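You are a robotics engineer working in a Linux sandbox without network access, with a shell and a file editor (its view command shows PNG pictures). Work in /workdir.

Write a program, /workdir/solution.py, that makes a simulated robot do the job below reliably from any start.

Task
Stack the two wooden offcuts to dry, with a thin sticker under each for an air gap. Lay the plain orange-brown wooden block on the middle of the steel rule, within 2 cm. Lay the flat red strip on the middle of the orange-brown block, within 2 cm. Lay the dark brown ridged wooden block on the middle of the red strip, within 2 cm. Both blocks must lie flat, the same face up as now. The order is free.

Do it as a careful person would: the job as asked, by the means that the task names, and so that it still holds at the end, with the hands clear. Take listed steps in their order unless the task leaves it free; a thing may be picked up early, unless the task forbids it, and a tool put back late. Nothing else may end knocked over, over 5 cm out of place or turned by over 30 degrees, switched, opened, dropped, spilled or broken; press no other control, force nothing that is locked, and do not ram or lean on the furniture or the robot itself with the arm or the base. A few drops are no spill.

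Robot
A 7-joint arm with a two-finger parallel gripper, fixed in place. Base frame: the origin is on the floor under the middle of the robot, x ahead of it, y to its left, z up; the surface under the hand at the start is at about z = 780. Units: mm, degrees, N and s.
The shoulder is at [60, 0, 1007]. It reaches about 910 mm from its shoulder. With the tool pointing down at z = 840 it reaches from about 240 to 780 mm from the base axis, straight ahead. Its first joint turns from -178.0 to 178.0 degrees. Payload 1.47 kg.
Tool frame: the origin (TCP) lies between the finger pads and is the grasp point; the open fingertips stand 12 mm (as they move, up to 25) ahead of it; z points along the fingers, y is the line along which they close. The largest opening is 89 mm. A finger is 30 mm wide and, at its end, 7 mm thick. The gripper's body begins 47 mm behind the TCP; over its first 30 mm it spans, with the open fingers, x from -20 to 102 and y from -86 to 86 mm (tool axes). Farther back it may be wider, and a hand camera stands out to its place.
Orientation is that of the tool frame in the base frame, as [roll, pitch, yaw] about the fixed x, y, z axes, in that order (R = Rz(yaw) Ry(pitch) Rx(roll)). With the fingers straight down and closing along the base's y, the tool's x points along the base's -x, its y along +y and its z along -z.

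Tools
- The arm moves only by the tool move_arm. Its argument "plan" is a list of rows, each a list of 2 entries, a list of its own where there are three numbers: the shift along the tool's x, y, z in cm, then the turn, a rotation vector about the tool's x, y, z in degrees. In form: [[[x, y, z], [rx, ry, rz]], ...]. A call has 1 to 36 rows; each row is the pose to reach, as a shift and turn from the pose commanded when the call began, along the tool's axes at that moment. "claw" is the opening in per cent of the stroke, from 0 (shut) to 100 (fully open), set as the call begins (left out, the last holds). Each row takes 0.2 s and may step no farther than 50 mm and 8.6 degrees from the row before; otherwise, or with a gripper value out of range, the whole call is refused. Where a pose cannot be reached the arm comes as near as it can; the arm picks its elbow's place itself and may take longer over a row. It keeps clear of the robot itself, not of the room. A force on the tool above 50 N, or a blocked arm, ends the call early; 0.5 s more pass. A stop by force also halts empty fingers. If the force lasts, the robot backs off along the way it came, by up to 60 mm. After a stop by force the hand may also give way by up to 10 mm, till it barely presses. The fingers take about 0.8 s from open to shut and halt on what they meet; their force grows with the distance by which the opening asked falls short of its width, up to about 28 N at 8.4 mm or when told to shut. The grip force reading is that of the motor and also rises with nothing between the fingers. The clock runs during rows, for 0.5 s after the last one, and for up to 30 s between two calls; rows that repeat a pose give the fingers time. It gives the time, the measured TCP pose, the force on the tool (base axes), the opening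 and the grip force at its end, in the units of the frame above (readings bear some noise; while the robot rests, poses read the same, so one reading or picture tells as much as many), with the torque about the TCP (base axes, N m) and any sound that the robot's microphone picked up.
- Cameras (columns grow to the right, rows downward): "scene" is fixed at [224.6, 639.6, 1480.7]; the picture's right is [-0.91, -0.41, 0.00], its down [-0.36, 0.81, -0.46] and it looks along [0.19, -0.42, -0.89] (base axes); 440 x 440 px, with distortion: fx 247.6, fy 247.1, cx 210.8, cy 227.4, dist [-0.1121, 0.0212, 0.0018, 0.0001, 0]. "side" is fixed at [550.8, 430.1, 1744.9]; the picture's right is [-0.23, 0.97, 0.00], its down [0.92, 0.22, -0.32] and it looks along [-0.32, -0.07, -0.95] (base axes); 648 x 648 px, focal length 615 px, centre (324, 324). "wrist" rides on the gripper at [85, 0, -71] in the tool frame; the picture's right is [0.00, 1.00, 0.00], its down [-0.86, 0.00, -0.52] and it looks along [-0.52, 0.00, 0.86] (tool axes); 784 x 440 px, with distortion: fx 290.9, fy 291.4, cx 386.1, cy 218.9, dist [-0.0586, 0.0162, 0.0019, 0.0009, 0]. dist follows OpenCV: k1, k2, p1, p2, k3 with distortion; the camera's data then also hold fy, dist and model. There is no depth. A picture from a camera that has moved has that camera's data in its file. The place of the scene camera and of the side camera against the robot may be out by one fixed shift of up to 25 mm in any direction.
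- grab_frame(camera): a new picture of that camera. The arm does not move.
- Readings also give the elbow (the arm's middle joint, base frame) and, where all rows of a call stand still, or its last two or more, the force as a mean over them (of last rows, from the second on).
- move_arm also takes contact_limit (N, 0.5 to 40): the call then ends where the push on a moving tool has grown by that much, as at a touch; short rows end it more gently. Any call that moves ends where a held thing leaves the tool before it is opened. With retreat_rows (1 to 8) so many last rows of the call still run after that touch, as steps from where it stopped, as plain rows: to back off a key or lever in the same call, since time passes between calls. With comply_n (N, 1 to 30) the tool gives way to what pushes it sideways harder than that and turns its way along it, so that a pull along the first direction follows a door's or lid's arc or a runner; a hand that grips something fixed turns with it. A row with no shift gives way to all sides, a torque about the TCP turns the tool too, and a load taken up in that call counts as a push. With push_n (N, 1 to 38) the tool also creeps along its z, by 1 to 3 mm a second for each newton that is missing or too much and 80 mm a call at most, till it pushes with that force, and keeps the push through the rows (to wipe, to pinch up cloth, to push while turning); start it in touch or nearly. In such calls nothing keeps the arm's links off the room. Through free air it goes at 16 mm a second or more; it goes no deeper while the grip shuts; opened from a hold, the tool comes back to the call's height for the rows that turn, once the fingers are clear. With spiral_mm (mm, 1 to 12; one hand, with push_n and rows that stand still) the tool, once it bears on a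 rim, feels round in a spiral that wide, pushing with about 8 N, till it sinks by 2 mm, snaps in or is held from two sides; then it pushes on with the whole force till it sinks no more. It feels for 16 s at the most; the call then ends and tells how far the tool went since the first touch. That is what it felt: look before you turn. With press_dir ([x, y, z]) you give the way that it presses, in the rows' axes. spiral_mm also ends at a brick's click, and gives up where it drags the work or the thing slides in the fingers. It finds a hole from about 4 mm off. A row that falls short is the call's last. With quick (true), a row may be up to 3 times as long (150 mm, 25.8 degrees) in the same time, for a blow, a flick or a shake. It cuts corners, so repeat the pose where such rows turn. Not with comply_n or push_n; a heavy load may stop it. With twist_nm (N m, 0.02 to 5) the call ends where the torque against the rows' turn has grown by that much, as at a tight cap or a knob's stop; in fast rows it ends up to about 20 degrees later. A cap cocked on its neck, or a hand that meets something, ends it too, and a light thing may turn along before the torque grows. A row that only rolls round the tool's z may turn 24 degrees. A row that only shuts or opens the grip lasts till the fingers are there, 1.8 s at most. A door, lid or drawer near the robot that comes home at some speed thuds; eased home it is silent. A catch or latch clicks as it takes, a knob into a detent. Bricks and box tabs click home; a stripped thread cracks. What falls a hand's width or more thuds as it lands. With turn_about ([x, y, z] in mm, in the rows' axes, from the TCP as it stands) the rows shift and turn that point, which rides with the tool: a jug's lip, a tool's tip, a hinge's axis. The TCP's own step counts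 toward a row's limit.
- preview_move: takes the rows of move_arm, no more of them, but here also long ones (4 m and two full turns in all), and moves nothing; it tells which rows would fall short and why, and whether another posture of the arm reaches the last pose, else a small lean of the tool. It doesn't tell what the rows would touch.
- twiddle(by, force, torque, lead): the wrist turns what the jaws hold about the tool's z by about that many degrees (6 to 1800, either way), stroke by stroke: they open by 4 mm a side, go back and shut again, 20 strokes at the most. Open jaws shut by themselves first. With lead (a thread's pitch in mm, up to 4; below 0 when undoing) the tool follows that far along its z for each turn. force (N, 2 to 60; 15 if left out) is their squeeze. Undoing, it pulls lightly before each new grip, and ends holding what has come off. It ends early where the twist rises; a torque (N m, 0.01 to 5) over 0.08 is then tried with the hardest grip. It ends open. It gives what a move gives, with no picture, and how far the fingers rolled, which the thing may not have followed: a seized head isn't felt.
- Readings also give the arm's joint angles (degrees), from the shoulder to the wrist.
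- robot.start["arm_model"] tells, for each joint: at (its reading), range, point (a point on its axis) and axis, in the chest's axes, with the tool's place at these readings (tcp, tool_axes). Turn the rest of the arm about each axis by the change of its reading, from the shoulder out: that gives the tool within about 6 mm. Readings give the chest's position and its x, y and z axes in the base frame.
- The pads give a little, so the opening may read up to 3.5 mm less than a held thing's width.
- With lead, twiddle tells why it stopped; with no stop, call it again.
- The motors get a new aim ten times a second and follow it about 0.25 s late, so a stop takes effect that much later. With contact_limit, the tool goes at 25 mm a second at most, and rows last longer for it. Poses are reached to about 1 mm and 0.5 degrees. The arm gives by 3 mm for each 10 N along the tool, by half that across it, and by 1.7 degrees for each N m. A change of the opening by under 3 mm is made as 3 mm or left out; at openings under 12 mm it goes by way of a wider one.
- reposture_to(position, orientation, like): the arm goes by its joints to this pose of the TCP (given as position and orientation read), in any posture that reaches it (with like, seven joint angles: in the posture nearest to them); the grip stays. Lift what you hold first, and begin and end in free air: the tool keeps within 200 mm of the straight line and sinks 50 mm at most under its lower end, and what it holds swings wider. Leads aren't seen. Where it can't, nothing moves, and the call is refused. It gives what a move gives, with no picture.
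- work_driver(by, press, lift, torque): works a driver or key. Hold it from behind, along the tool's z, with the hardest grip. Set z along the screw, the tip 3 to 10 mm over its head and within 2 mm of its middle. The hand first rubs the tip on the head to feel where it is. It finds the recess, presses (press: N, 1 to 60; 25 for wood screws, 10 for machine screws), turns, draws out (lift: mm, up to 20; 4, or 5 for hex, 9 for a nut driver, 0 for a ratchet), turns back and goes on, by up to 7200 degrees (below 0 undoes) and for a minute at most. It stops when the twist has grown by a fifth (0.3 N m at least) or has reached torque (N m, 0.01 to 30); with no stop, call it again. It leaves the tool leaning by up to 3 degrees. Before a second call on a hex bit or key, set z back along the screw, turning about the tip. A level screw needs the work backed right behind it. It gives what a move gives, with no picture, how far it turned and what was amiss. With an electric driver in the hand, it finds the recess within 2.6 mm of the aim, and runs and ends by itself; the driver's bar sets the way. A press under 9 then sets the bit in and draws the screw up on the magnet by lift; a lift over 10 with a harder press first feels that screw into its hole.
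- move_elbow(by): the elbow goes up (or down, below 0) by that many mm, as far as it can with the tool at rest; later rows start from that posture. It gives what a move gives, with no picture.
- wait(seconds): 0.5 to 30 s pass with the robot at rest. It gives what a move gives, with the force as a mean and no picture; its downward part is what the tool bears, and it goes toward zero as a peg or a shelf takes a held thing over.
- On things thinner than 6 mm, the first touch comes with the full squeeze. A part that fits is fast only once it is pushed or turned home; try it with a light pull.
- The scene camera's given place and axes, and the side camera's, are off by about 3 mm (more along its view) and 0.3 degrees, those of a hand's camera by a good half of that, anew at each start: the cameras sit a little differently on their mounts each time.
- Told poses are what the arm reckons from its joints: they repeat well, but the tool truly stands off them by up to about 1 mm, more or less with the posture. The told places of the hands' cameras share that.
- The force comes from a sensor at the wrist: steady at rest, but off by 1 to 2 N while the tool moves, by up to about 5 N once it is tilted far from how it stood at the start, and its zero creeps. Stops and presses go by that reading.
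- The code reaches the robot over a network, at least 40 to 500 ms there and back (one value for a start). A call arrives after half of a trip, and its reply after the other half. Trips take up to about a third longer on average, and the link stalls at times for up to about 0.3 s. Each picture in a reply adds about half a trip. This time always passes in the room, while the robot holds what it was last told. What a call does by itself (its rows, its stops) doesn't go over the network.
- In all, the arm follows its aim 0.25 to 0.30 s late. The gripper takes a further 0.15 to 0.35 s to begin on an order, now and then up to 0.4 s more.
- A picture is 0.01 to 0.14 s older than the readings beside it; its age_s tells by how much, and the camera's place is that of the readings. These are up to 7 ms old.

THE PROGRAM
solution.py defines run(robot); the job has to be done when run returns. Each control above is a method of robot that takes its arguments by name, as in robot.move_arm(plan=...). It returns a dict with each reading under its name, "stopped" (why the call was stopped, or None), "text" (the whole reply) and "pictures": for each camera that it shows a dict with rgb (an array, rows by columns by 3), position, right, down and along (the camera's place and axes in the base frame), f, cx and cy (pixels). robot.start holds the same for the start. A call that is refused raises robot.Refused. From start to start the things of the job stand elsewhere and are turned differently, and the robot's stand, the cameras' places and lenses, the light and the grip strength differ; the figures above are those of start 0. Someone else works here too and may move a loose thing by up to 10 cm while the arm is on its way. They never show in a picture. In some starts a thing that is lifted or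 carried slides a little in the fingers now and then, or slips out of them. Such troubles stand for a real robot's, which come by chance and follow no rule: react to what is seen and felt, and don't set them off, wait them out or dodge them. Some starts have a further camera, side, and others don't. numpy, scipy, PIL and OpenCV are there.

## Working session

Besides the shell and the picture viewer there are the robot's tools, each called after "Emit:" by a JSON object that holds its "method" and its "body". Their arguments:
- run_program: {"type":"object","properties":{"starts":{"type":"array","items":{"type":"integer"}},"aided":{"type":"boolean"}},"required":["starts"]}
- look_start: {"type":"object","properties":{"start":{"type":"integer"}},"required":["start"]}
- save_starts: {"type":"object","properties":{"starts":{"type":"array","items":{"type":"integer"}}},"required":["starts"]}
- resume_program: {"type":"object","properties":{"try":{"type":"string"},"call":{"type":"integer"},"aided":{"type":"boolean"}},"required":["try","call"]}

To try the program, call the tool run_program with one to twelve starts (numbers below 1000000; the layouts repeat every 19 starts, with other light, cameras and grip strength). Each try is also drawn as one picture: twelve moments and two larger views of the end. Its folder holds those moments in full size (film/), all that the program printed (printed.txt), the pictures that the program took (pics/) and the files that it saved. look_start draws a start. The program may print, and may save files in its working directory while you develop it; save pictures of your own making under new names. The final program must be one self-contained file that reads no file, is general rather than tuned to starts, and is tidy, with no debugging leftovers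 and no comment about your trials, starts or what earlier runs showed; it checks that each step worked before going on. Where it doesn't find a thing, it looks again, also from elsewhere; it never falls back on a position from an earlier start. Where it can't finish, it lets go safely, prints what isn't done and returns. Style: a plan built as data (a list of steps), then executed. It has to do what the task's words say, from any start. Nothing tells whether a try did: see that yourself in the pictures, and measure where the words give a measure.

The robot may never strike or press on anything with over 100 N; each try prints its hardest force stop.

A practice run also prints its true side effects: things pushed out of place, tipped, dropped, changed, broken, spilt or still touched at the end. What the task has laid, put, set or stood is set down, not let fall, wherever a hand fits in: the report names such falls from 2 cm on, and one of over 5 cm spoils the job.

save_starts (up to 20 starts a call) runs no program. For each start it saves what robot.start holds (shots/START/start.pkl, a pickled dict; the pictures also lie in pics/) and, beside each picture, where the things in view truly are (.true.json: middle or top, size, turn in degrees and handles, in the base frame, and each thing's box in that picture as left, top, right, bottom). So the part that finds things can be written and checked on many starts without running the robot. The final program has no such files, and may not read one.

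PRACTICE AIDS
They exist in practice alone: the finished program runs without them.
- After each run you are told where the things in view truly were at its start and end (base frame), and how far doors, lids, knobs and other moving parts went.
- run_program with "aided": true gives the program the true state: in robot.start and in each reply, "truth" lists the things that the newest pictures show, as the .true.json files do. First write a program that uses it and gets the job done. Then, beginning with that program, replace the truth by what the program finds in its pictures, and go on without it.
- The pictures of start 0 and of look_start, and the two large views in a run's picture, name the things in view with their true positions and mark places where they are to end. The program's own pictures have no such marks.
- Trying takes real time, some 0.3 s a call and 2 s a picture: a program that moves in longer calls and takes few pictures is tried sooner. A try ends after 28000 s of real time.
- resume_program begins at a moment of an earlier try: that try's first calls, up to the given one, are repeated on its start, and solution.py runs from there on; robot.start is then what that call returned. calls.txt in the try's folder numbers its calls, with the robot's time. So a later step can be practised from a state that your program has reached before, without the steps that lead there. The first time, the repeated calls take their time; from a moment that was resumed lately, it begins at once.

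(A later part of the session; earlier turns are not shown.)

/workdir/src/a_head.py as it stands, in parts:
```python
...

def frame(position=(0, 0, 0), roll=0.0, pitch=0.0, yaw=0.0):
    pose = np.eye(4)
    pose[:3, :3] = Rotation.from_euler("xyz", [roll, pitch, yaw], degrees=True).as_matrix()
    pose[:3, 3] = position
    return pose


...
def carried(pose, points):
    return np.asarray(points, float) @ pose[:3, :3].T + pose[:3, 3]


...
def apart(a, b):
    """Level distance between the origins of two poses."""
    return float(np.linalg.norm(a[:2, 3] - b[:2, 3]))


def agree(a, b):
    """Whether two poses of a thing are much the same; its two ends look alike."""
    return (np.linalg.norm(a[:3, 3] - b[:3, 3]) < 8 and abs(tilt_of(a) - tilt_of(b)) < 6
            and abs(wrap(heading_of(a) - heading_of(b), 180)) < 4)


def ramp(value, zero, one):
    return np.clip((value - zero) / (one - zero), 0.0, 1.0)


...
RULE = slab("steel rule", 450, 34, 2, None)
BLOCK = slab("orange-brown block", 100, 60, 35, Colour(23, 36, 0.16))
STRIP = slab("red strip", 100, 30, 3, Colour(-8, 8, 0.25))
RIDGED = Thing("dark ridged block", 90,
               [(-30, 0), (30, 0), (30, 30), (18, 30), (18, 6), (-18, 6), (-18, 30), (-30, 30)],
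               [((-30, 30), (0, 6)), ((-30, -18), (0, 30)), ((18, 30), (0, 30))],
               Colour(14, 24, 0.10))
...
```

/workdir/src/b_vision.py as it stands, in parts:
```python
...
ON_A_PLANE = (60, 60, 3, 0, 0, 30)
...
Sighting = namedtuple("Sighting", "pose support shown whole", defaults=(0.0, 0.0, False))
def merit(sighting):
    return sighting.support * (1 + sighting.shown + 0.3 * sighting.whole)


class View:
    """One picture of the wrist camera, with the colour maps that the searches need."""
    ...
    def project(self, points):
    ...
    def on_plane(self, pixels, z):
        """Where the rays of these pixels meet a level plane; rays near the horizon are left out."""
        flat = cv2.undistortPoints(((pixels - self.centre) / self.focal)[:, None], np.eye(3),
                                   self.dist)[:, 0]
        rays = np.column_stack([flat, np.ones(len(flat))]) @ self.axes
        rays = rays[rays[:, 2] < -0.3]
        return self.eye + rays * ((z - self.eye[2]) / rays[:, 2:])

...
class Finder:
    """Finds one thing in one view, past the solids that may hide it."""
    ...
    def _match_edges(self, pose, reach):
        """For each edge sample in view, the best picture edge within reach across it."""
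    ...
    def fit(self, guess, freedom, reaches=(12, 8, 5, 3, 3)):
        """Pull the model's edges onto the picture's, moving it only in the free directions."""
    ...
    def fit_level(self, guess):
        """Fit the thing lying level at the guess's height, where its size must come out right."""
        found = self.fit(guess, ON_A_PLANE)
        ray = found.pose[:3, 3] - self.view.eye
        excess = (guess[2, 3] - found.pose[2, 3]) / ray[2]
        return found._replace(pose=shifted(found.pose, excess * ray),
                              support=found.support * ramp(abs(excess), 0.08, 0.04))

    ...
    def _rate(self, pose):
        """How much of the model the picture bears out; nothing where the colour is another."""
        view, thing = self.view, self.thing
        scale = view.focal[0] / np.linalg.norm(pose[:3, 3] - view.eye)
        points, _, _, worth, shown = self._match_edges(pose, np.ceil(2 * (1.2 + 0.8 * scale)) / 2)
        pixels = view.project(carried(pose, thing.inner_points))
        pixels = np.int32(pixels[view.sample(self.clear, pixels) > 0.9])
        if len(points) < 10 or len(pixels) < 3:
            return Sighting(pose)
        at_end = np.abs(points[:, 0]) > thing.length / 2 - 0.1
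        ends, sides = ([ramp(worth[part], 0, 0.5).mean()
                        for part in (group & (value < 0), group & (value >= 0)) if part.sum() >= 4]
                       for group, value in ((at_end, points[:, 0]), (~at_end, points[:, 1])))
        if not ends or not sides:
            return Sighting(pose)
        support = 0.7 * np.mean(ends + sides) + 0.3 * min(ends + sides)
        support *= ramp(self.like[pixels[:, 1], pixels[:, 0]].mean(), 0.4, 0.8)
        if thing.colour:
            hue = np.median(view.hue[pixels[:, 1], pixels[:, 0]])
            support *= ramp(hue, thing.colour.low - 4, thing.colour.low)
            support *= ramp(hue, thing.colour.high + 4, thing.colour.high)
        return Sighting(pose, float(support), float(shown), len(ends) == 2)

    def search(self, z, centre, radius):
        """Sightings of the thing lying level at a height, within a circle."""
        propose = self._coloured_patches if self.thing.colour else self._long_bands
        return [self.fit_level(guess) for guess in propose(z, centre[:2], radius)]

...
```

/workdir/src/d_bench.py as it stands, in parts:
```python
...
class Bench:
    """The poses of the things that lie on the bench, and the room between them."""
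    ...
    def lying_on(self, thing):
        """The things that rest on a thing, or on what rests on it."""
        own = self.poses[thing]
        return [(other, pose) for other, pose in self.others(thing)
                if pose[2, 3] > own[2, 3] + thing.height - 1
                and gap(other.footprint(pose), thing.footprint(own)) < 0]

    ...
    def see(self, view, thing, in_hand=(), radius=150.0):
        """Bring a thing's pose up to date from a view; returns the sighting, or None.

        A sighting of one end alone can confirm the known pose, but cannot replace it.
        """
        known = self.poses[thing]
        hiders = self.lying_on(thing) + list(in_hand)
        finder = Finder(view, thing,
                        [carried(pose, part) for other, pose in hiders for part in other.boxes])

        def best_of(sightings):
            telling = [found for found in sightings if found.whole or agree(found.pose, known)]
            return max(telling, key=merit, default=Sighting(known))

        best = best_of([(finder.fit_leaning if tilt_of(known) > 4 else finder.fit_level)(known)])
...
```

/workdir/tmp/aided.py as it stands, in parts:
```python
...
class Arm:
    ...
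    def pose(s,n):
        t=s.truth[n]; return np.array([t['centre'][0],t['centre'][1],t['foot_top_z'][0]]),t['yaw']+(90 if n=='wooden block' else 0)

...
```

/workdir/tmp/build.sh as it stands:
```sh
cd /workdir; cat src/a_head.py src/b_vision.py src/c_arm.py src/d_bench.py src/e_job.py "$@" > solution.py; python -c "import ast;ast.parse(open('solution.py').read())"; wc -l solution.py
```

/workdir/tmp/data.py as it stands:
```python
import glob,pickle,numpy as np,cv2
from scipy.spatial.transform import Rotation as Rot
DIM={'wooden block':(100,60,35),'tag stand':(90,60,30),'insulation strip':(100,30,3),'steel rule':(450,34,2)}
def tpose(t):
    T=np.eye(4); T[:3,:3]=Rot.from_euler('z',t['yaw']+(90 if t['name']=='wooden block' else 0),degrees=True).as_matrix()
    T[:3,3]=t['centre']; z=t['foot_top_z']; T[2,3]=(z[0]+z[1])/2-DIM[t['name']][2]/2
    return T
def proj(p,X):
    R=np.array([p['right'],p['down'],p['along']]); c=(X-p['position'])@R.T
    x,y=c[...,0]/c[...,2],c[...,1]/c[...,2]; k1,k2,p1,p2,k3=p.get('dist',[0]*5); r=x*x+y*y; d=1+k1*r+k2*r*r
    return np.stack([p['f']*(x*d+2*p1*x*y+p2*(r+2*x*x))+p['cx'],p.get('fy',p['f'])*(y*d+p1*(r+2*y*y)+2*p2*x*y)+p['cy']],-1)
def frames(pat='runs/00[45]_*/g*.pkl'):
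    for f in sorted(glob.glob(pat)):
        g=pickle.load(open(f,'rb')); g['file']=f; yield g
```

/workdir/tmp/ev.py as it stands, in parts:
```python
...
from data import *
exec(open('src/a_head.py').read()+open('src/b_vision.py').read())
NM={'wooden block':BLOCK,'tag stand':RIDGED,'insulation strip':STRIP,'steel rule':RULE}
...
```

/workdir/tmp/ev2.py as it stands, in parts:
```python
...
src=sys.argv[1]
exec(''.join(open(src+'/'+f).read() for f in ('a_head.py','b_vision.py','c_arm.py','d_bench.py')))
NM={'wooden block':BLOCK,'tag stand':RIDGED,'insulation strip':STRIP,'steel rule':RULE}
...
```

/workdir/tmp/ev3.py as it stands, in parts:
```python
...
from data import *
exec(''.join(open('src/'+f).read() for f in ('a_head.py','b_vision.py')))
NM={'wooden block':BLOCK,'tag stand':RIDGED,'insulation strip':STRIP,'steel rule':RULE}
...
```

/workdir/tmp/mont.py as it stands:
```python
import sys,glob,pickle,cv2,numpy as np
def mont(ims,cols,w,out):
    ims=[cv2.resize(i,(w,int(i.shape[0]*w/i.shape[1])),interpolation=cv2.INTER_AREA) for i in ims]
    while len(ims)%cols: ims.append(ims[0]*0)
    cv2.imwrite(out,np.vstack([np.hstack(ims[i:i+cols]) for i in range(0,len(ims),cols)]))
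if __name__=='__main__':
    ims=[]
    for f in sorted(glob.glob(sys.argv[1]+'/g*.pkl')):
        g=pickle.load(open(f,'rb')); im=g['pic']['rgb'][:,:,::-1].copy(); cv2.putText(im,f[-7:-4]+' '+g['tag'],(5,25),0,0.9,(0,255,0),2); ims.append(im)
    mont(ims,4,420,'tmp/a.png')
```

View /workdir/runs/017_start1002/film.png

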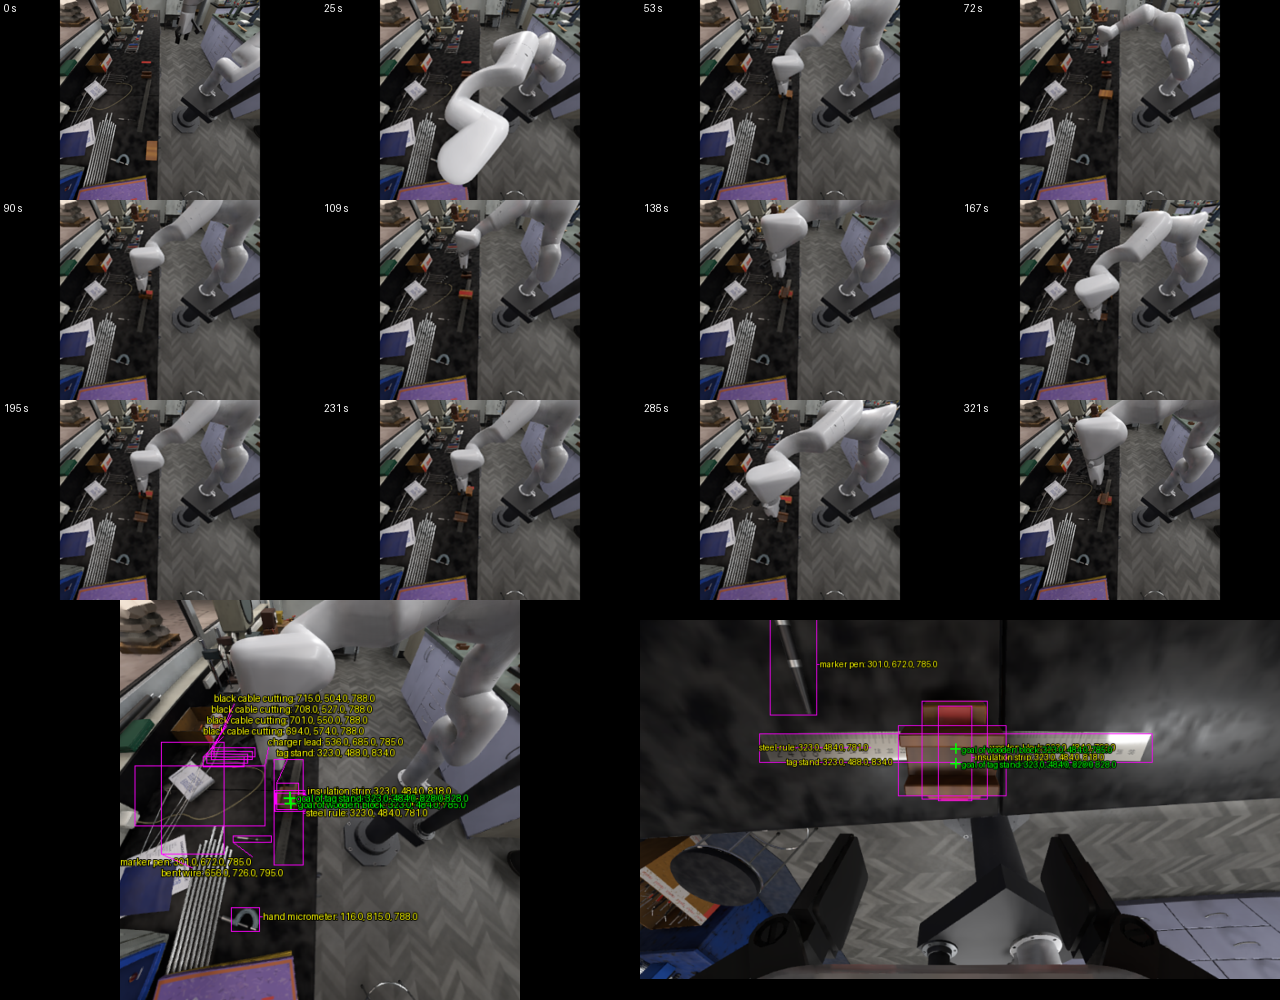

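```bash
cd /workdir && ls runs/017_start1002 runs/017_start1002/pics | head -30; head -12 runs/017_start1002/calls.txt | cut -c1-200; wc -l runs/017_start1002/calls.txt
```

```text
runs/017_start1002:
calls.txt
film
film.png
pics
printed.txt
solution.py

runs/017_start1002/pics:
000_scene.json
000_scene.png
000_side.json
000_side.png
000_wrist.json
000_wrist.png
002_wrist.json
002_wrist.png
005_wrist.json
005_wrist.png
008_wrist.json
008_wrist.png
011_wrist.json
011_wrist.png
014_wrist.json
014_wrist.png
020_wrist.json
020_wrist.png
022_wrist.json
022_wrist.png
025_wrist.json
1 3.5 s reposture_to
2 3.8 s grab_frame
3 11.3 s reposture_to
4 11.7 s grab_frame
5 18.9 s move_arm
6 19.1 s grab_frame
7 25.5 s move_arm
8 25.7 s grab_frame
9 27.6 s move_arm
10 29.2 s move_arm
11 29.5 s grab_frame
12 31.0 s move_arm
179 runs/017_start1002/calls.txt
```

```bash
cd /workdir && cp solution.py tmp/solution_017.py && sh tmp/build.sh tmp/shim.py
```

```text
1170 solution.py
```

Emit:
{"method": "run_program", "body": {"starts": [1002,1011], "aided": true}}

```text
start 1002: the program ran to its end; ended at 138 s after 72 calls; force stops 0; side effects: none; picture: runs/018_start1002/film.png
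truly, at the start (base frame, mm): wooden block middle [44.0, 666.0, 797.0], turned 45.0 degrees; steel rule middle [323.0, 484.0, 781.0], turned -49.0 degrees; insulation strip middle [684.0, 173.0, 781.0], turned 45.0 degrees; tag stand middle [522.0, 303.0, 795.0], turned 45.0 degrees
truly, at the end (base frame, mm): wooden block middle [324.0, 484.0, 799.0], turned -49.0 degrees; steel rule middle [323.0, 484.0, 781.0], turned -49.0 degrees; insulation strip middle [324.0, 484.0, 818.0], turned 40.0 degrees; tag stand middle [328.0, 486.0, 834.0], turned 130.0 degrees; marker pen middle [301.0, 672.0, 785.0], turned 42.0 degrees; charger lead middle [536.0, 685.0, 785.0]; black cable cutting middle [694.0, 574.0, 788.0], turned 38.0 degrees; black cable cutting middle [701.0, 550.0, 788.0], turned 38.0 degrees; black cable cutting middle [708.0, 527.0, 788.0], turned 38.0 degrees; bent wire middle [656.0, 726.0, 795.0], turned 45.0 degrees; hand micrometer middle [116.0, 815.0, 788.0], turned 33.0 degrees; black cable cutting middle [715.0, 504.0, 788.0], turned 38.0 degrees
truly, parts that move: hand micrometer thimble turns from 0 (shut) to 360 (open) degrees: -0 at the start, -0 to -0 on the way, -0 at the end; water bath thermostat dial turns from 0 (shut) to 180 (open) degrees: -0 at the start, -0 to -0 on the way, -0 at the end; register cupboard left door turns from 0 (shut) to 105 (open) degrees: 0 at the start, 0 to 0 on the way, 0 at the end; register cupboard right door turns from 0 (shut) to 105 (open) degrees: 0 at the start, 0 to 0 on the way, 0 at the end; stationery cupboard left door turns from 0 (shut) to 105 (open) degrees: 0 at the start, 0 to 0 on the way, 0 at the end
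The stack is built.

start 1011: the program ran to its end; ended at 197 s after 97 calls; force stops 0; side effects: none; picture: runs/018_start1011/film.png
truly, at the start (base frame, mm): wooden block middle [93.0, 564.0, 797.0], turned 45.0 degrees; steel rule middle [448.0, 288.0, 781.0], turned -49.0 degrees; insulation strip middle [662.0, 335.0, 781.0], turned 45.0 degrees; tag stand middle [532.0, 336.0, 795.0], turned 45.0 degrees; marker pen middle [266.0, 637.0, 785.0], turned 42.0 degrees
truly, at the end (base frame, mm): wooden block middle [447.0, 288.0, 799.0], turned -50.0 degrees; steel rule middle [448.0, 288.0, 781.0], turned -49.0 degrees; insulation strip middle [447.0, 288.0, 818.0], turned 41.0 degrees; tag stand middle [446.0, 286.0, 834.0], turned -49.0 degrees; black cable cutting middle [680.0, 469.0, 788.0], turned 38.0 degrees; black cable cutting middle [673.0, 491.0, 788.0], turned 38.0 degrees; black cable cutting middle [666.0, 515.0, 788.0], turned 38.0 degrees; black cable cutting middle [659.0, 538.0, 788.0], turned 38.0 degrees; charger lead middle [501.0, 649.0, 785.0]; marker pen middle [266.0, 637.0, 785.0], turned 42.0 degrees
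truly, parts that move: stationery cupboard left door turns from 0 (shut) to 105 (open) degrees: 0 at the start, 0 to 0 on the way, 0 at the end; register cupboard right door turns from 0 (shut) to 105 (open) degrees: 0 at the start, 0 to 0 on the way, 0 at the end; hand micrometer thimble turns from 0 (shut) to 360 (open) degrees: -0 at the start, -0 to -0 on the way, -0 at the end; register cupboard key turns from 0 (shut) to 90 (open) degrees: -0 at the start, -0 to -0 on the way, -0 at the end
The stack is built.
```

```bash
cd /workdir && sed -n '60,82p' runs/017_start1002/calls.txt | tr '\n' ';'; echo; cat runs/017_start1002/pics/014_wrist.json; echo; cat > tmp/pics.py <<'EOF'
import sys,glob,json,cv2,numpy as np
sys.path.insert(0,'tmp')
exec(''.join(open('src/'+f).read() for f in ('a_head.py','b_vision.py','c_arm.py','d_bench.py')))
from mont import mont
def load(f,width=88.8):
    p=json.load(open(f[:-3]+'json')); p=p.get('camera',p); p['rgb']=cv2.imread(f)[:,:,::-1].copy()
    R=np.array([p['right'],p['down'],p['along']]).T; Rt=np.array([[0,1,0],[-.857,0,-.515],[-.515,0,.857]]).T
    H=np.eye(4); H[:3,:3]=R@np.linalg.inv(Rt); H[:3,3]=np.array(p['position'])-H[:3,:3]@[85,0,-71]
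    return p,H,View(p,H,width)
if __name__=='__main__':
    fs=sorted(glob.glob(sys.argv[1]+'/pics/*_wrist.png')); a,b=int(sys.argv[2]),int(sys.argv[3]); ims=[]
    for f in fs[a:b]:
        p,H,v=load(f); im=cv2.imread(f); cv2.putText(im,'%s z%d'%(f[-13:-10],H[2,3]),(5,25),0,.9,(0,255,0),2); ims.append(im)
    print(len(fs)); mont(ims,4,420,'tmp/a.png')
EOF
python tmp/pics.py runs/017_start1002 17 41
```

```text
60 118.4 s grab_frame;61 122.3 s move_arm;62 122.6 s grab_frame;63 126.0 s move_arm;64 126.3 s grab_frame;65 129.6 s move_arm;66 131.0 s move_arm;67 132.6 s move_arm;68 134.0 s move_arm;69 138.0 s move_arm;70 138.3 s grab_frame;71 140.3 s move_arm;72 140.6 s grab_frame;73 146.2 s move_arm;74 146.4 s grab_frame;75 148.4 s move_arm;76 150.0 s move_arm;77 150.2 s grab_frame;78 151.8 s move_arm;79 156.2 s move_arm;80 158.1 s move_arm;81 158.4 s grab_frame;82 160.7 s move_arm;
{"position": [-17.3, 728.2, 921.9], "right": [0.7137, 0.7005, 0.0009], "down": [0.5995, -0.6114, 0.5166], "along": [0.3624, -0.3681, -0.8563], "f": 290.9, "cx": 386.1, "cy": 218.9, "fy": 291.4, "dist": [-0.0586, 0.0162, 0.0019, 0.0009, 0], "model": "radial", "age_s": 0.084}
59
```

View /workdir/tmp/a.png

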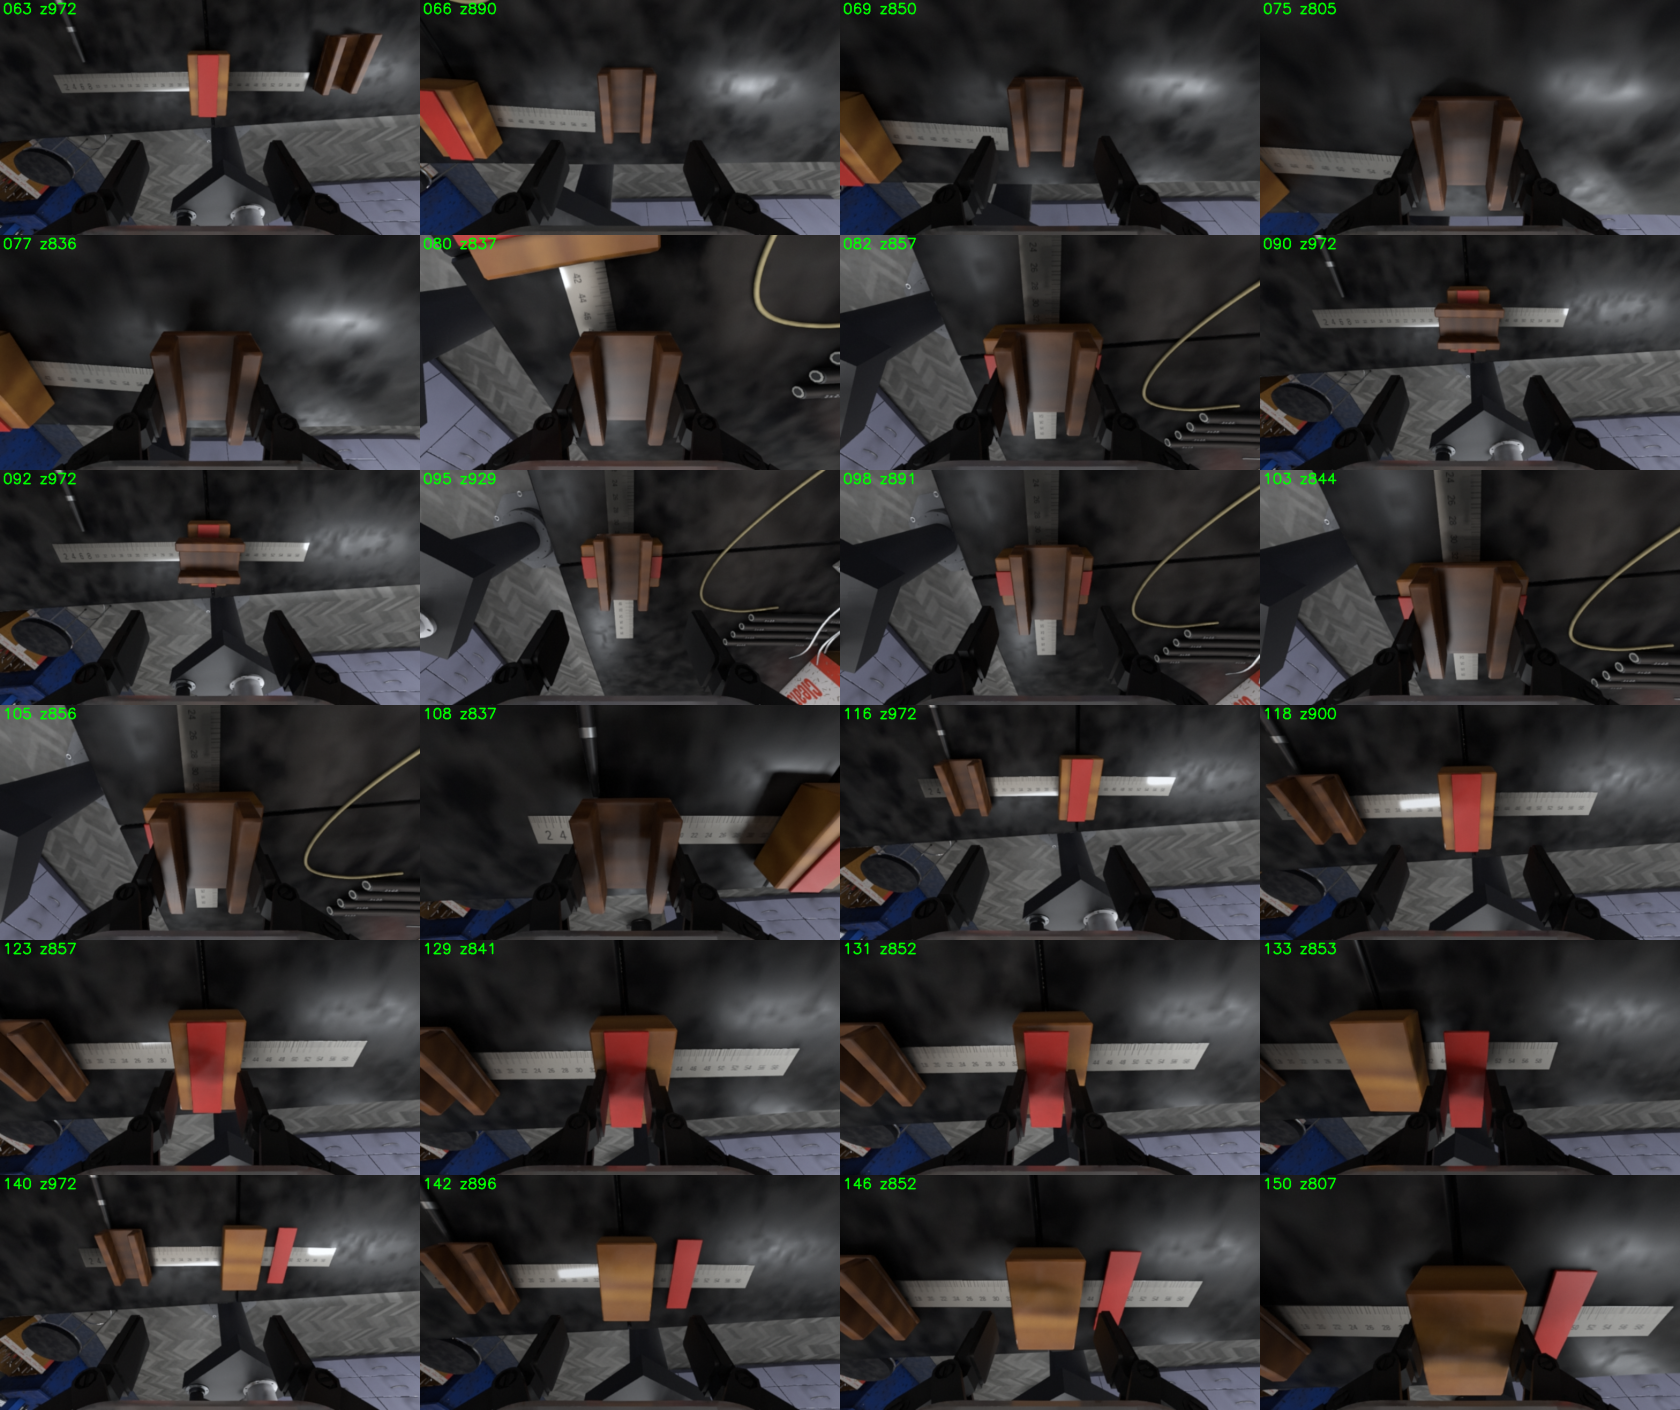

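```bash
cd /workdir && cat > tmp/dbg3.py <<'EOF'
import sys; sys.path.insert(0,'tmp')
exec(open('tmp/pics.py').read().split("if __name__")[0])
T=frame((323,484,780),yaw=-49); ims=[]
for n in sys.argv[2:]:
    p,H,v=load('%s/pics/%s_wrist.png'%(sys.argv[1],n)); f=Finder(v,RULE)
    mid=v.on_plane(np.array([v.centre-(0,70)]),780)[0]
    R=f.search(780,mid,400) if H[2,3]>1000 else f.search(780,T[:3,3],150)
    R+= [f.fit_level(T@frame((x,0,0))) for x in (0,40)]
    print(n,[(carried(np.linalg.inv(T),r.pose[:3,3]).round()[:2].tolist(),round(float(r.support),2),round(r.shown,2),r.whole) for r in R])
    im=p['rgb'][:,:,::-1].copy()
    for r,c in ((R[-1],0),):
        pts,ac,tg,w,sh=f._match_edges(r.pose,2)
        for u,x in zip(v.project(carried(r.pose,pts)),w): cv2.circle(im,tuple(np.int32(u+.5)),1,(0,int(255*min(1,2*x)),int(255*(1-min(1,2*x)))),-1)
    ims.append(im)
mont(ims,2,784,'tmp/a.png')
EOF
ls runs/017_start1002/pics/*wrist.png | head -14 | tr '\n' ' '; python tmp/dbg3.py runs/017_start1002 002 005 008 063
```

```text
runs/017_start1002/pics/000_wrist.png runs/017_start1002/pics/002_wrist.png runs/017_start1002/pics/005_wrist.png runs/017_start1002/pics/008_wrist.png runs/017_start1002/pics/011_wrist.png runs/017_start1002/pics/014_wrist.png runs/017_start1002/pics/020_wrist.png runs/017_start1002/pics/022_wrist.png runs/017_start1002/pics/025_wrist.png runs/017_start1002/pics/033_wrist.png runs/017_start1002/pics/035_wrist.png runs/017_start1002/pics/040_wrist.png runs/017_start1002/pics/046_wrist.png runs/017_start1002/pics/048_wrist.png 002 [([2.0, 5.0], 1.0, 0.93, False), ([2.0, 5.0], 1.0, 0.93, False), ([2.0, 5.0], 1.0, 0.93, False), ([2.0, 5.0], 1.0, 0.93, False), ([-78.0, 6.0], 0.52, 0.78, False), ([2.0, 5.0], 1.0, 0.93, False), ([52.0, 5.0], 0.38, 1.0, True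)]
005 [([-1.0, 3.0], 1.0, 1.0, True), ([-1.0, 3.0], 1.0, 1.0, True), ([-1.0, 3.0], 1.0, 1.0, True), ([-1.0, 3.0], 1.0, 1.0, True), ([-198.0, 6.0], 0.28, 1.0, True), ([-1.0, 3.0], 1.0, 1.0, True), ([33.0, 3.0], 0.42, 1.0, True)]
008 [([-0.0, 3.0], 0.68, 1.0, True), ([-0.0, 3.0], 0.68, 1.0, True), ([51.0, 3.0], 0.81, 1.0, True), ([-0.0, 3.0], 0.74, 1.0, True), ([273.0, 1.0], 0.4, 0.72, False), ([-0.0, 3.0], 0.68, 1.0, True), ([51.0, 3.0], 0.8, 1.0, True)]
063 [([0.0, 3.0], 0.89, 1.0, True), ([0.0, 4.0], 0.89, 1.0, True), ([-146.0, 5.0], 0.26, 0.86, False), ([0.0, 3.0], 0.89, 1.0, True), ([-87.0, 4.0], 0.29, 1.0, True), ([0.0, 3.0], 0.89, 1.0, True), ([47.0, 3.0], 0.69, 1.0, True)]
```

View /workdir/tmp/a.png

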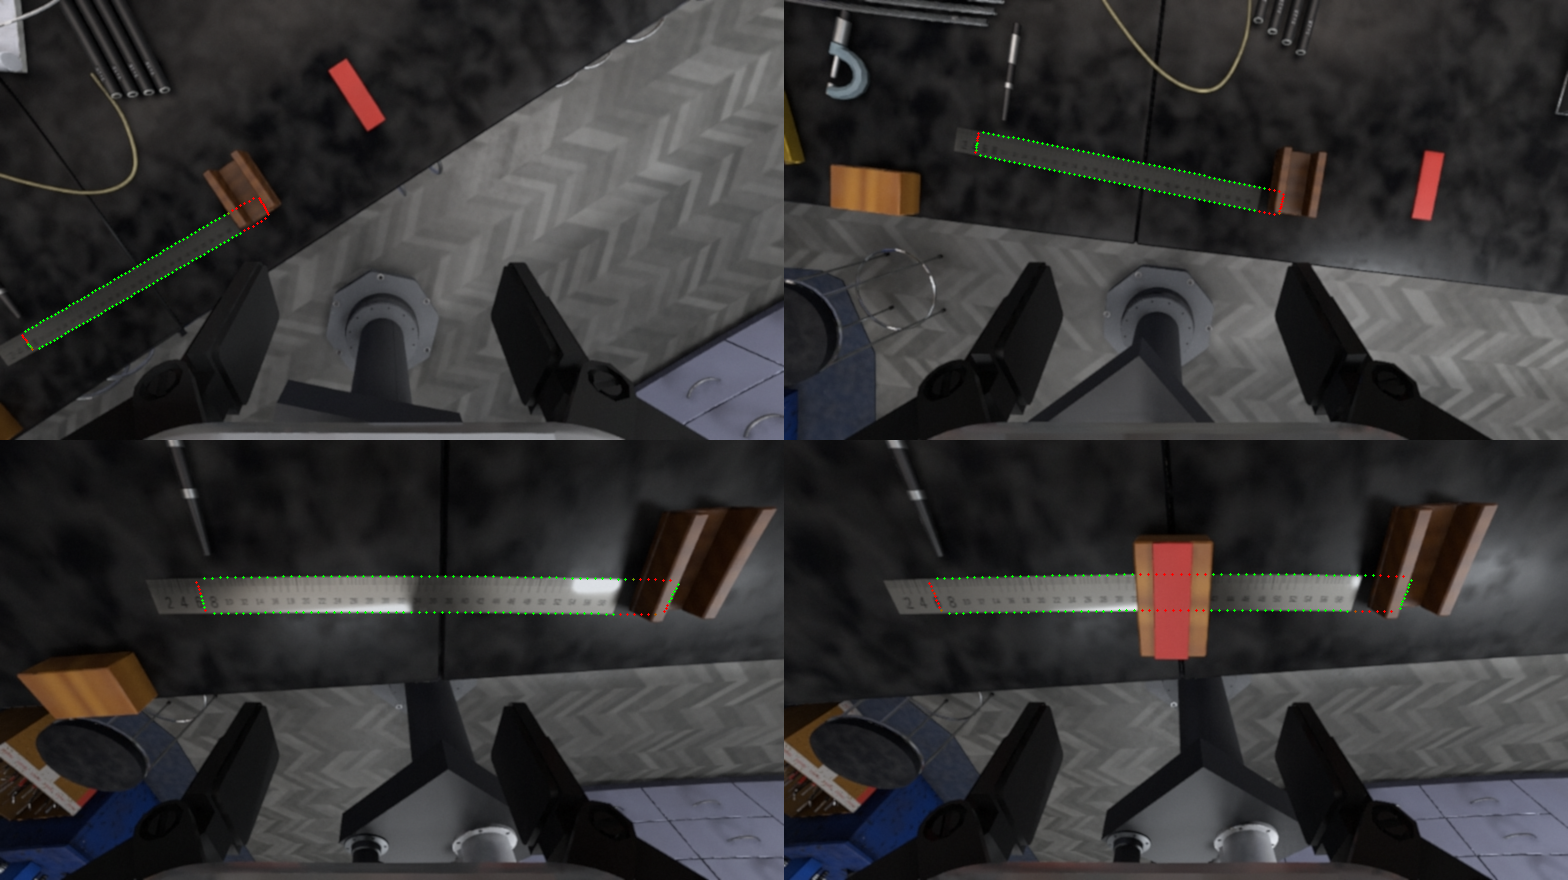

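```bash
cd /workdir && cat > tmp/dbg4.py <<'EOF'
import sys; sys.path.insert(0,'tmp')
exec(open('tmp/pics.py').read().split("if __name__")[0])
T=frame((323,484,780),yaw=-49); ims=[]
for n in sys.argv[2:]:
    p,H,v=load('%s/pics/%s_wrist.png'%(sys.argv[1],n)); f=Finder(v,RULE)
    r=f.fit(T,ON_A_PLANE); print(n,r.pose[:3,3].round(1),r[1:])
    pts,ac,tg,w,sh=f._match_edges(r.pose,4); px=v.project(carried(r.pose,pts))
    for sgn in (-1,1):
        m=pts[:,0]*sgn>224.9; print(sgn,w[m].round(2),((tg-px)*ac).sum(1)[m].round(1))
        c=np.int32(px[m].mean(0)); im=cv2.resize(p['rgb'][c[1]-30:c[1]+30,c[0]-40:c[0]+40,::-1],None,fx=8,fy=8,interpolation=cv2.INTER_CUBIC)
        for u in px: cv2.circle(im,tuple(np.int32((u-c+[40,30]+.5)*8)),2,(0,255,0),-1)
        ims.append(im)
mont(ims,2,640,'tmp/a.png')
EOF
python tmp/dbg4.py runs/017_start1002 008 063
```

```text
008 [324.9 485.8 778.2] (0.6833333333333332, 1.0, True)
-1 [1. 1. 1. 1. 1. 1. 1. 1. 1.] [-0.5 -0.5 -0.5  0.   0.   0.  -0.5  0.   0. ]
1 [1. 1. 0. 0. 0. 0. 1. 1. 1.] [-3.5 -3.5 -4.  -4.  -4.  -4.  -0.5 -0.5 -0.5]
063 [325.1 486.  778.2] (0.8916666666666667, 1.0, True)
-1 [1. 1. 1. 1. 1. 1. 1. 1. 1.] [ 0.   0.  -0.5 -0.5  0.  -0.5  0.   0.   0. ]
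1 [1. 1. 1. 1. 1. 1. 1. 1. 1.] [ 0.   0.   0.   0.  -0.5 -0.5 -0.5 -0.5  0. ]
```

View /workdir/tmp/a.png

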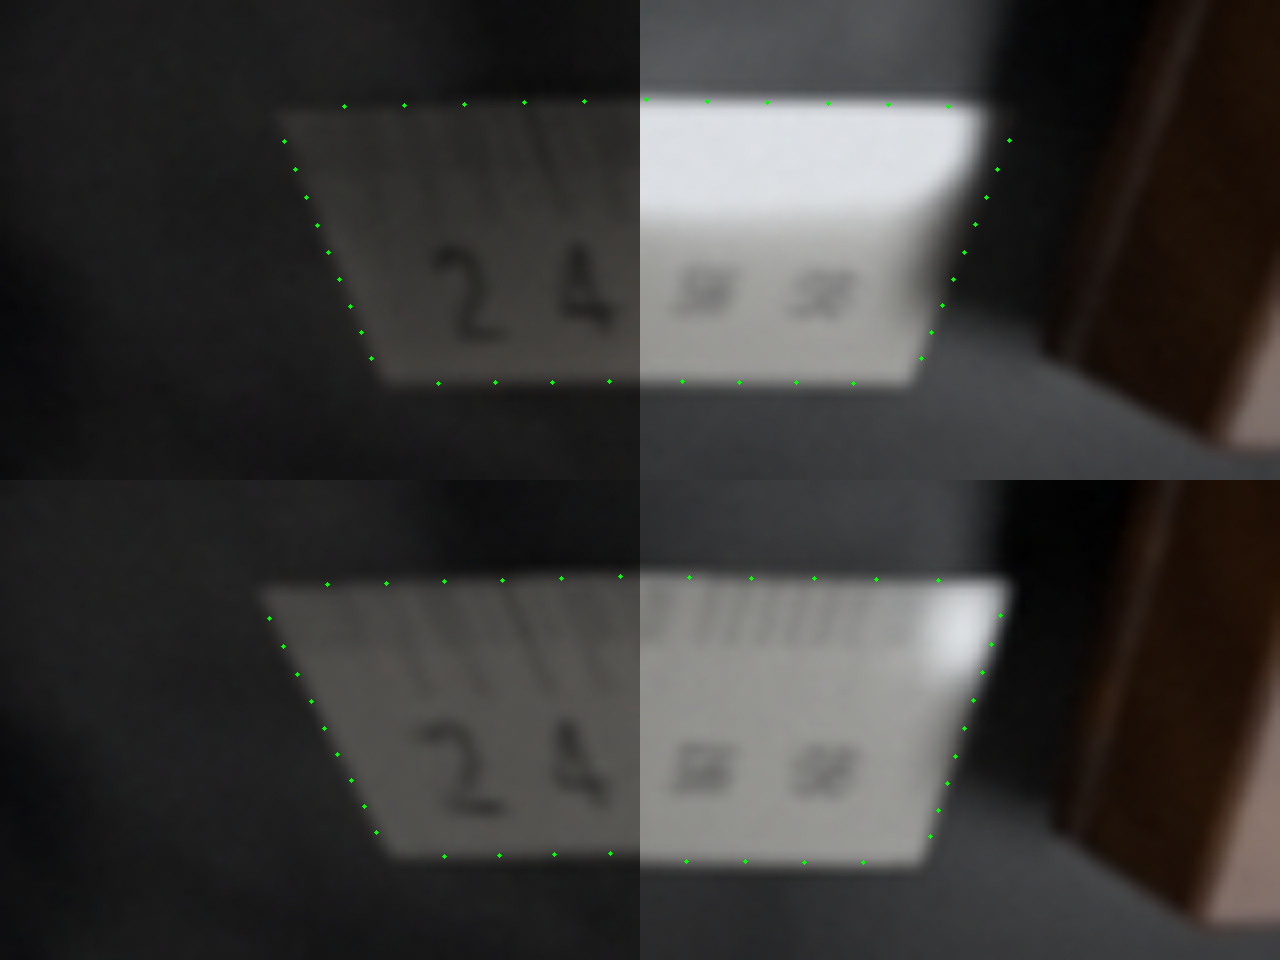

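```bash
cd /workdir && rm -rf src_bak_017; cp -r src src_bak_017 && python - <<'EOF'
def sub(f, a, b):
    s=open(f).read(); assert s.count(a)==1,(f,a,s.count(a)); open(f,'w').write(s.replace(a,b))
A,B,C,D,E='src/a_head.py','src/b_vision.py','src/c_arm.py','src/d_bench.py','src/e_job.py'
s=open(B).read()
i=s.index("        at_end = np.abs(points[:, 0])"); j=s.index("        if not ends or not sides:")
s=s[:i]+'''        marks, ends, sides = ramp(worth, 0, 0.5), [], []
        on_side = np.abs(points[:, 0]) < thing.length / 2 - 0.1
        for sign in (-1, 1):
            near_end = sign * points[:, 0] > thing.length / 2 - 25
            end, flanks = marks[near_end & ~on_side], marks[near_end & on_side]
            side = marks[on_side & (sign * points[:, 1] > 0)]
            if len(end) >= 4:   # an end counts only as far as the sides lead up to it
                ends.append(min(end.mean(), 2 * flanks.mean() if len(flanks) >= 4 else 1.0))
            if len(side) >= 4:
                sides.append(side.mean())
'''+s[j:]
open(B,'w').write(s)
sub(D,'''            return max(telling, key=merit, default=Sighting(known))
''','''            return max(telling, default=Sighting(known),
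                       key=lambda found: merit(found) * (1.2 if agree(found.pose, known) else 1))
''')
sub(D,'''        A sighting of one end alone can confirm the known pose, but cannot replace it.
''','''        The known pose gives way only to a clearly better sighting that shows both ends.
''')
EOF
cat > tmp/ev4.py <<'EOF'
"""true and best false support of the rule, shifted along itself"""
import sys,json; sys.path.insert(0,'tmp')
from data import *
src=sys.argv[1]
exec(''.join(open(src+'/'+f).read() for f in ('a_head.py','b_vision.py','c_arm.py','d_bench.py')))
NM={'wooden block':BLOCK,'tag stand':RIDGED,'insulation strip':STRIP,'steel rule':RULE}
out=[]
for g in frames(sys.argv[2]):
    hand=frame(g['position'],*g['orientation']); W={NM[n]:tpose(t) for n,t in g['truth'].items()}
    if RULE not in W or g['width']<85 or hand[2,3]<960: continue
    v=View(g['pic'],hand,g['width']); b=Bench(); b.poses=W; T=W[RULE]
    f=Finder(v,RULE,[carried(p,x) for o,p in b.lying_on(RULE) for x in o.boxes]); t=f.fit_level(T)
    if not f._rate(T).whole: continue
    F=[f.fit_level(T@frame((x,0,0))) for x in range(-90,91,15) if x]
    F=[(r.support,carried(np.linalg.inv(T),r.pose[:3,3])[0]) for r in F if r.whole and apart(r.pose,T)>9]
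    w=max(F,default=(0,0)); out.append((t.support,w[0]))
    if w[0]>.6 or t.support<.68: print(g['file'][5:],'z%d true %.2f (%.1f) false %.2f at %d'%(hand[2,3],t.support,apart(t.pose,T),*w))
out=np.array(out); print(len(out),'true min/5%%/med %.2f %.2f %.2f'%(out[:,0].min(),*np.percentile(out[:,0],[5,50])),'false max/95%% %.2f %.2f'%(out[:,1].max(),np.percentile(out[:,1],95)),'least margin %.2f'%(out[:,0]-out[:,1]).min())
EOF
python tmp/ev4.py src_bak_017 'runs/0[01][014578]_*/g*.pkl' > tmp/e0.txt & python tmp/ev4.py src 'runs/0[01][014578]_*/g*.pkl' > tmp/e1.txt; wait; wc -l tmp/e0.txt; tail -1 tmp/e0.txt; cat tmp/e1.txt; python tmp/dbg3.py runs/017_start1002 008 063
```

```text
187 tmp/e0.txt
215 true min/5%/med 0.68 0.99 1.00 false max/95% 0.92 0.83 least margin -0.15
004_start0/g001.pkl z1100 true 1.00 (2.0) false 0.75 at -40
004_start0/g002.pkl z969 true 1.00 (0.8) false 0.67 at 31
004_start11/g000.pkl z1099 true 1.00 (2.2) false 0.65 at 31
004_start11/g001.pkl z1100 true 1.00 (2.0) false 0.61 at 50
004_start11/g002.pkl z970 true 1.00 (0.7) false 0.65 at 33
004_start11/g007.pkl z966 true 1.00 (0.6) false 0.63 at 32
004_start4/g000.pkl z1099 true 1.00 (1.7) false 0.67 at -80
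005_start1/g000.pkl z1100 true 1.00 (0.8) false 0.71 at -41
005_start1/g002.pkl z970 true 1.00 (1.9) false 0.88 at 17
005_start1/g007.pkl z967 true 1.00 (2.1) false 0.89 at 17
005_start10/g000.pkl z1099 true 1.00 (2.5) false 0.65 at 34
005_start10/g002.pkl z971 true 1.00 (1.3) false 0.82 at 71
005_start10/g009.pkl z967 true 1.00 (1.3) false 0.77 at 71
005_start12/g000.pkl z1099 true 1.00 (0.6) false 0.64 at 61
005_start12/g002.pkl z969 true 1.00 (0.3) false 0.64 at 31
005_start13/g000.pkl z1100 true 1.00 (2.3) false 0.72 at -102
005_start13/g002.pkl z970 true 1.00 (1.8) false 0.68 at 16
005_start13/g007.pkl z966 true 1.00 (1.7) false 0.73 at 17
005_start14/g000.pkl z1100 true 1.00 (3.6) false 0.61 at -49
005_start3/g007.pkl z966 true 1.00 (3.1) false 0.66 at 46
005_start5/g002.pkl z970 true 1.00 (2.7) false 0.63 at 30
005_start5/g007.pkl z967 true 1.00 (2.5) false 0.65 at -79
005_start9/g002.pkl z970 true 0.98 (1.0) false 0.73 at 64
005_start9/g007.pkl z966 true 0.99 (0.8) false 0.75 at 62
007_start0/g002.pkl z971 true 1.00 (0.6) false 0.65 at 30
007_start0/g026.pkl z971 true 1.00 (1.0) false 0.61 at 30
007_start0/g034.pkl z1009 true 1.00 (1.3) false 0.60 at 16
007_start4/g000.pkl z1099 true 1.00 (1.8) false 0.66 at -80
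007_start4/g001.pkl z1100 true 1.00 (0.3) false 0.67 at 31
007_start4/g047.pkl z971 true 1.00 (0.9) false 0.61 at 29
007_start4/g050.pkl z971 true 1.00 (1.2) false 0.60 at 28
008_start1/g000.pkl z1100 true 1.00 (0.8) false 0.66 at -40
008_start1/g003.pkl z972 true 1.00 (1.9) false 0.92 at 17
008_start1/g009.pkl z972 true 1.00 (2.2) false 0.92 at 17
008_start1/g017.pkl z971 true 1.00 (2.0) false 0.88 at 17
008_start11/g000.pkl z1100 true 1.00 (2.2) false 0.63 at 47
008_start11/g002.pkl z1099 true 1.00 (1.8) false 0.64 at 50
008_start11/g009.pkl z972 true 1.00 (0.8) false 0.64 at 32
008_start11/g016.pkl z972 true 1.00 (0.8) false 0.60 at 32
008_start11/g034.pkl z1080 true 1.00 (1.2) false 0.70 at -25
008_start11/g055.pkl z971 true 1.00 (0.6) false 0.64 at -72
008_start11/g056.pkl z972 true 1.00 (0.5) false 0.60 at -71
008_start15/g001.pkl z1099 true 1.00 (2.2) false 0.70 at -92
008_start15/g002.pkl z972 true 1.00 (1.9) false 0.79 at 14
008_start15/g008.pkl z972 true 1.00 (1.8) false 0.79 at 14
008_start15/g014.pkl z971 true 1.00 (1.9) false 0.79 at 14
008_start15/g023.pkl z972 true 1.00 (1.9) false 0.62 at 29
008_start3/g004.pkl z971 true 1.00 (3.2) false 0.71 at 47
008_start3/g011.pkl z972 true 1.00 (3.5) false 0.73 at 17
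008_start3/g022.pkl z971 true 1.00 (3.3) false 0.71 at 49
008_start3/g028.pkl z971 true 1.00 (3.2) false 0.62 at 48
008_start3/g029.pkl z971 true 1.00 (3.2) false 0.71 at 16
008_start4/g000.pkl z1099 true 1.00 (1.7) false 0.67 at -80
008_start4/g033.pkl z971 true 1.00 (0.9) false 0.62 at 29
008_start4/g040.pkl z971 true 1.00 (0.8) false 0.61 at 28
008_start4/g048.pkl z972 true 1.00 (1.0) false 0.61 at 28
008_start9/g004.pkl z970 true 0.99 (1.1) false 0.76 at 64
008_start9/g013.pkl z971 true 0.98 (0.8) false 0.68 at 65
008_start9/g024.pkl z972 true 1.00 (1.0) false 0.70 at 65
008_start9/g031.pkl z972 true 0.99 (0.8) false 0.67 at 30
008_start9/g032.pkl z972 true 0.99 (1.0) false 0.69 at 66
010_start14/g000.pkl z1100 true 1.00 (3.5) false 0.65 at -32
010_start14/g001.pkl z970 true 0.68 (2.6) false 0.65 at -51
010_start14/g007.pkl z972 true 0.68 (2.8) false 0.62 at -50
010_start14/g015.pkl z972 true 0.68 (2.4) false 0.62 at -52
010_start14/g022.pkl z972 true 1.00 (2.2) false 0.61 at -51
010_start14/g023.pkl z971 true 1.00 (2.2) false 0.66 at -50
010_start16/g000.pkl z1100 true 1.00 (1.9) false 0.67 at 61
010_start17/g000.pkl z1100 true 1.00 (1.8) false 0.61 at 49
010_start17/g010.pkl z971 true 1.00 (2.2) false 0.60 at 32
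010_start17/g025.pkl z972 true 1.00 (1.8) false 0.63 at 32
010_start6/g009.pkl z971 true 1.00 (2.7) false 0.60 at 16
011_start10/g000.pkl z1100 true 1.00 (2.7) false 0.66 at 26
011_start10/g003.pkl z972 true 1.00 (1.1) false 0.79 at 72
011_start10/g014.pkl z971 true 1.00 (1.4) false 0.70 at 71
011_start10/g022.pkl z972 true 1.00 (1.1) false 0.68 at 71
011_start10/g032.pkl z972 true 1.00 (1.0) false 0.74 at 71
011_start10/g033.pkl z971 true 1.00 (1.0) false 0.77 at 72
011_start12/g000.pkl z1100 true 1.00 (0.7) false 0.63 at 61
011_start12/g002.pkl z1099 true 1.00 (1.2) false 0.61 at 48
011_start12/g009.pkl z972 true 1.00 (0.2) false 0.61 at 31
011_start13/g000.pkl z1100 true 1.00 (2.3) false 0.72 at -102
011_start13/g001.pkl z972 true 1.00 (1.7) false 0.67 at 31
011_start13/g007.pkl z972 true 1.00 (1.5) false 0.65 at 14
011_start13/g014.pkl z972 true 1.00 (1.6) false 0.73 at 17
011_start13/g025.pkl z972 true 1.00 (1.7) false 0.73 at 18
011_start13/g026.pkl z971 true 1.00 (1.5) false 0.67 at 14
011_start5/g002.pkl z970 true 1.00 (2.5) false 0.67 at -79
011_start5/g008.pkl z972 true 1.00 (2.4) false 0.65 at 45
011_start5/g025.pkl z972 true 1.00 (2.7) false 0.62 at 30
011_start7/g001.pkl z971 true 1.00 (1.7) false 0.64 at -54
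018_start1002/g008.pkl z971 true 0.68 (3.5) false 0.73 at 15
018_start1002/g016.pkl z971 true 0.74 (3.3) false 0.65 at 17
018_start1011/g003.pkl z971 true 1.00 (2.6) false 0.61 at -76
018_start1011/g033.pkl z971 true 1.00 (2.7) false 0.61 at -76
215 true min/5%/med 0.68 0.99 1.00 false max/95% 0.92 0.77 least margin -0.05
008 [([-0.0, 3.0], 0.68, 1.0, True), ([-0.0, 3.0], 0.68, 1.0, True), ([51.0, 3.0], 0.43, 1.0, True), ([-0.0, 3.0], 0.74, 1.0, True), ([273.0, 1.0], 0.4, 0.72, False), ([-0.0, 3.0], 0.68, 1.0, True), ([51.0, 3.0], 0.43, 1.0, True)]
063 [([0.0, 3.0], 0.89, 1.0, True), ([0.0, 4.0], 0.89, 1.0, True), ([-146.0, 5.0], 0.26, 0.86, False), ([0.0, 3.0], 0.89, 1.0, True), ([-87.0, 4.0], 0.29, 1.0, True), ([0.0, 3.0], 0.89, 1.0, True), ([47.0, 3.0], 0.37, 1.0, True)]
```

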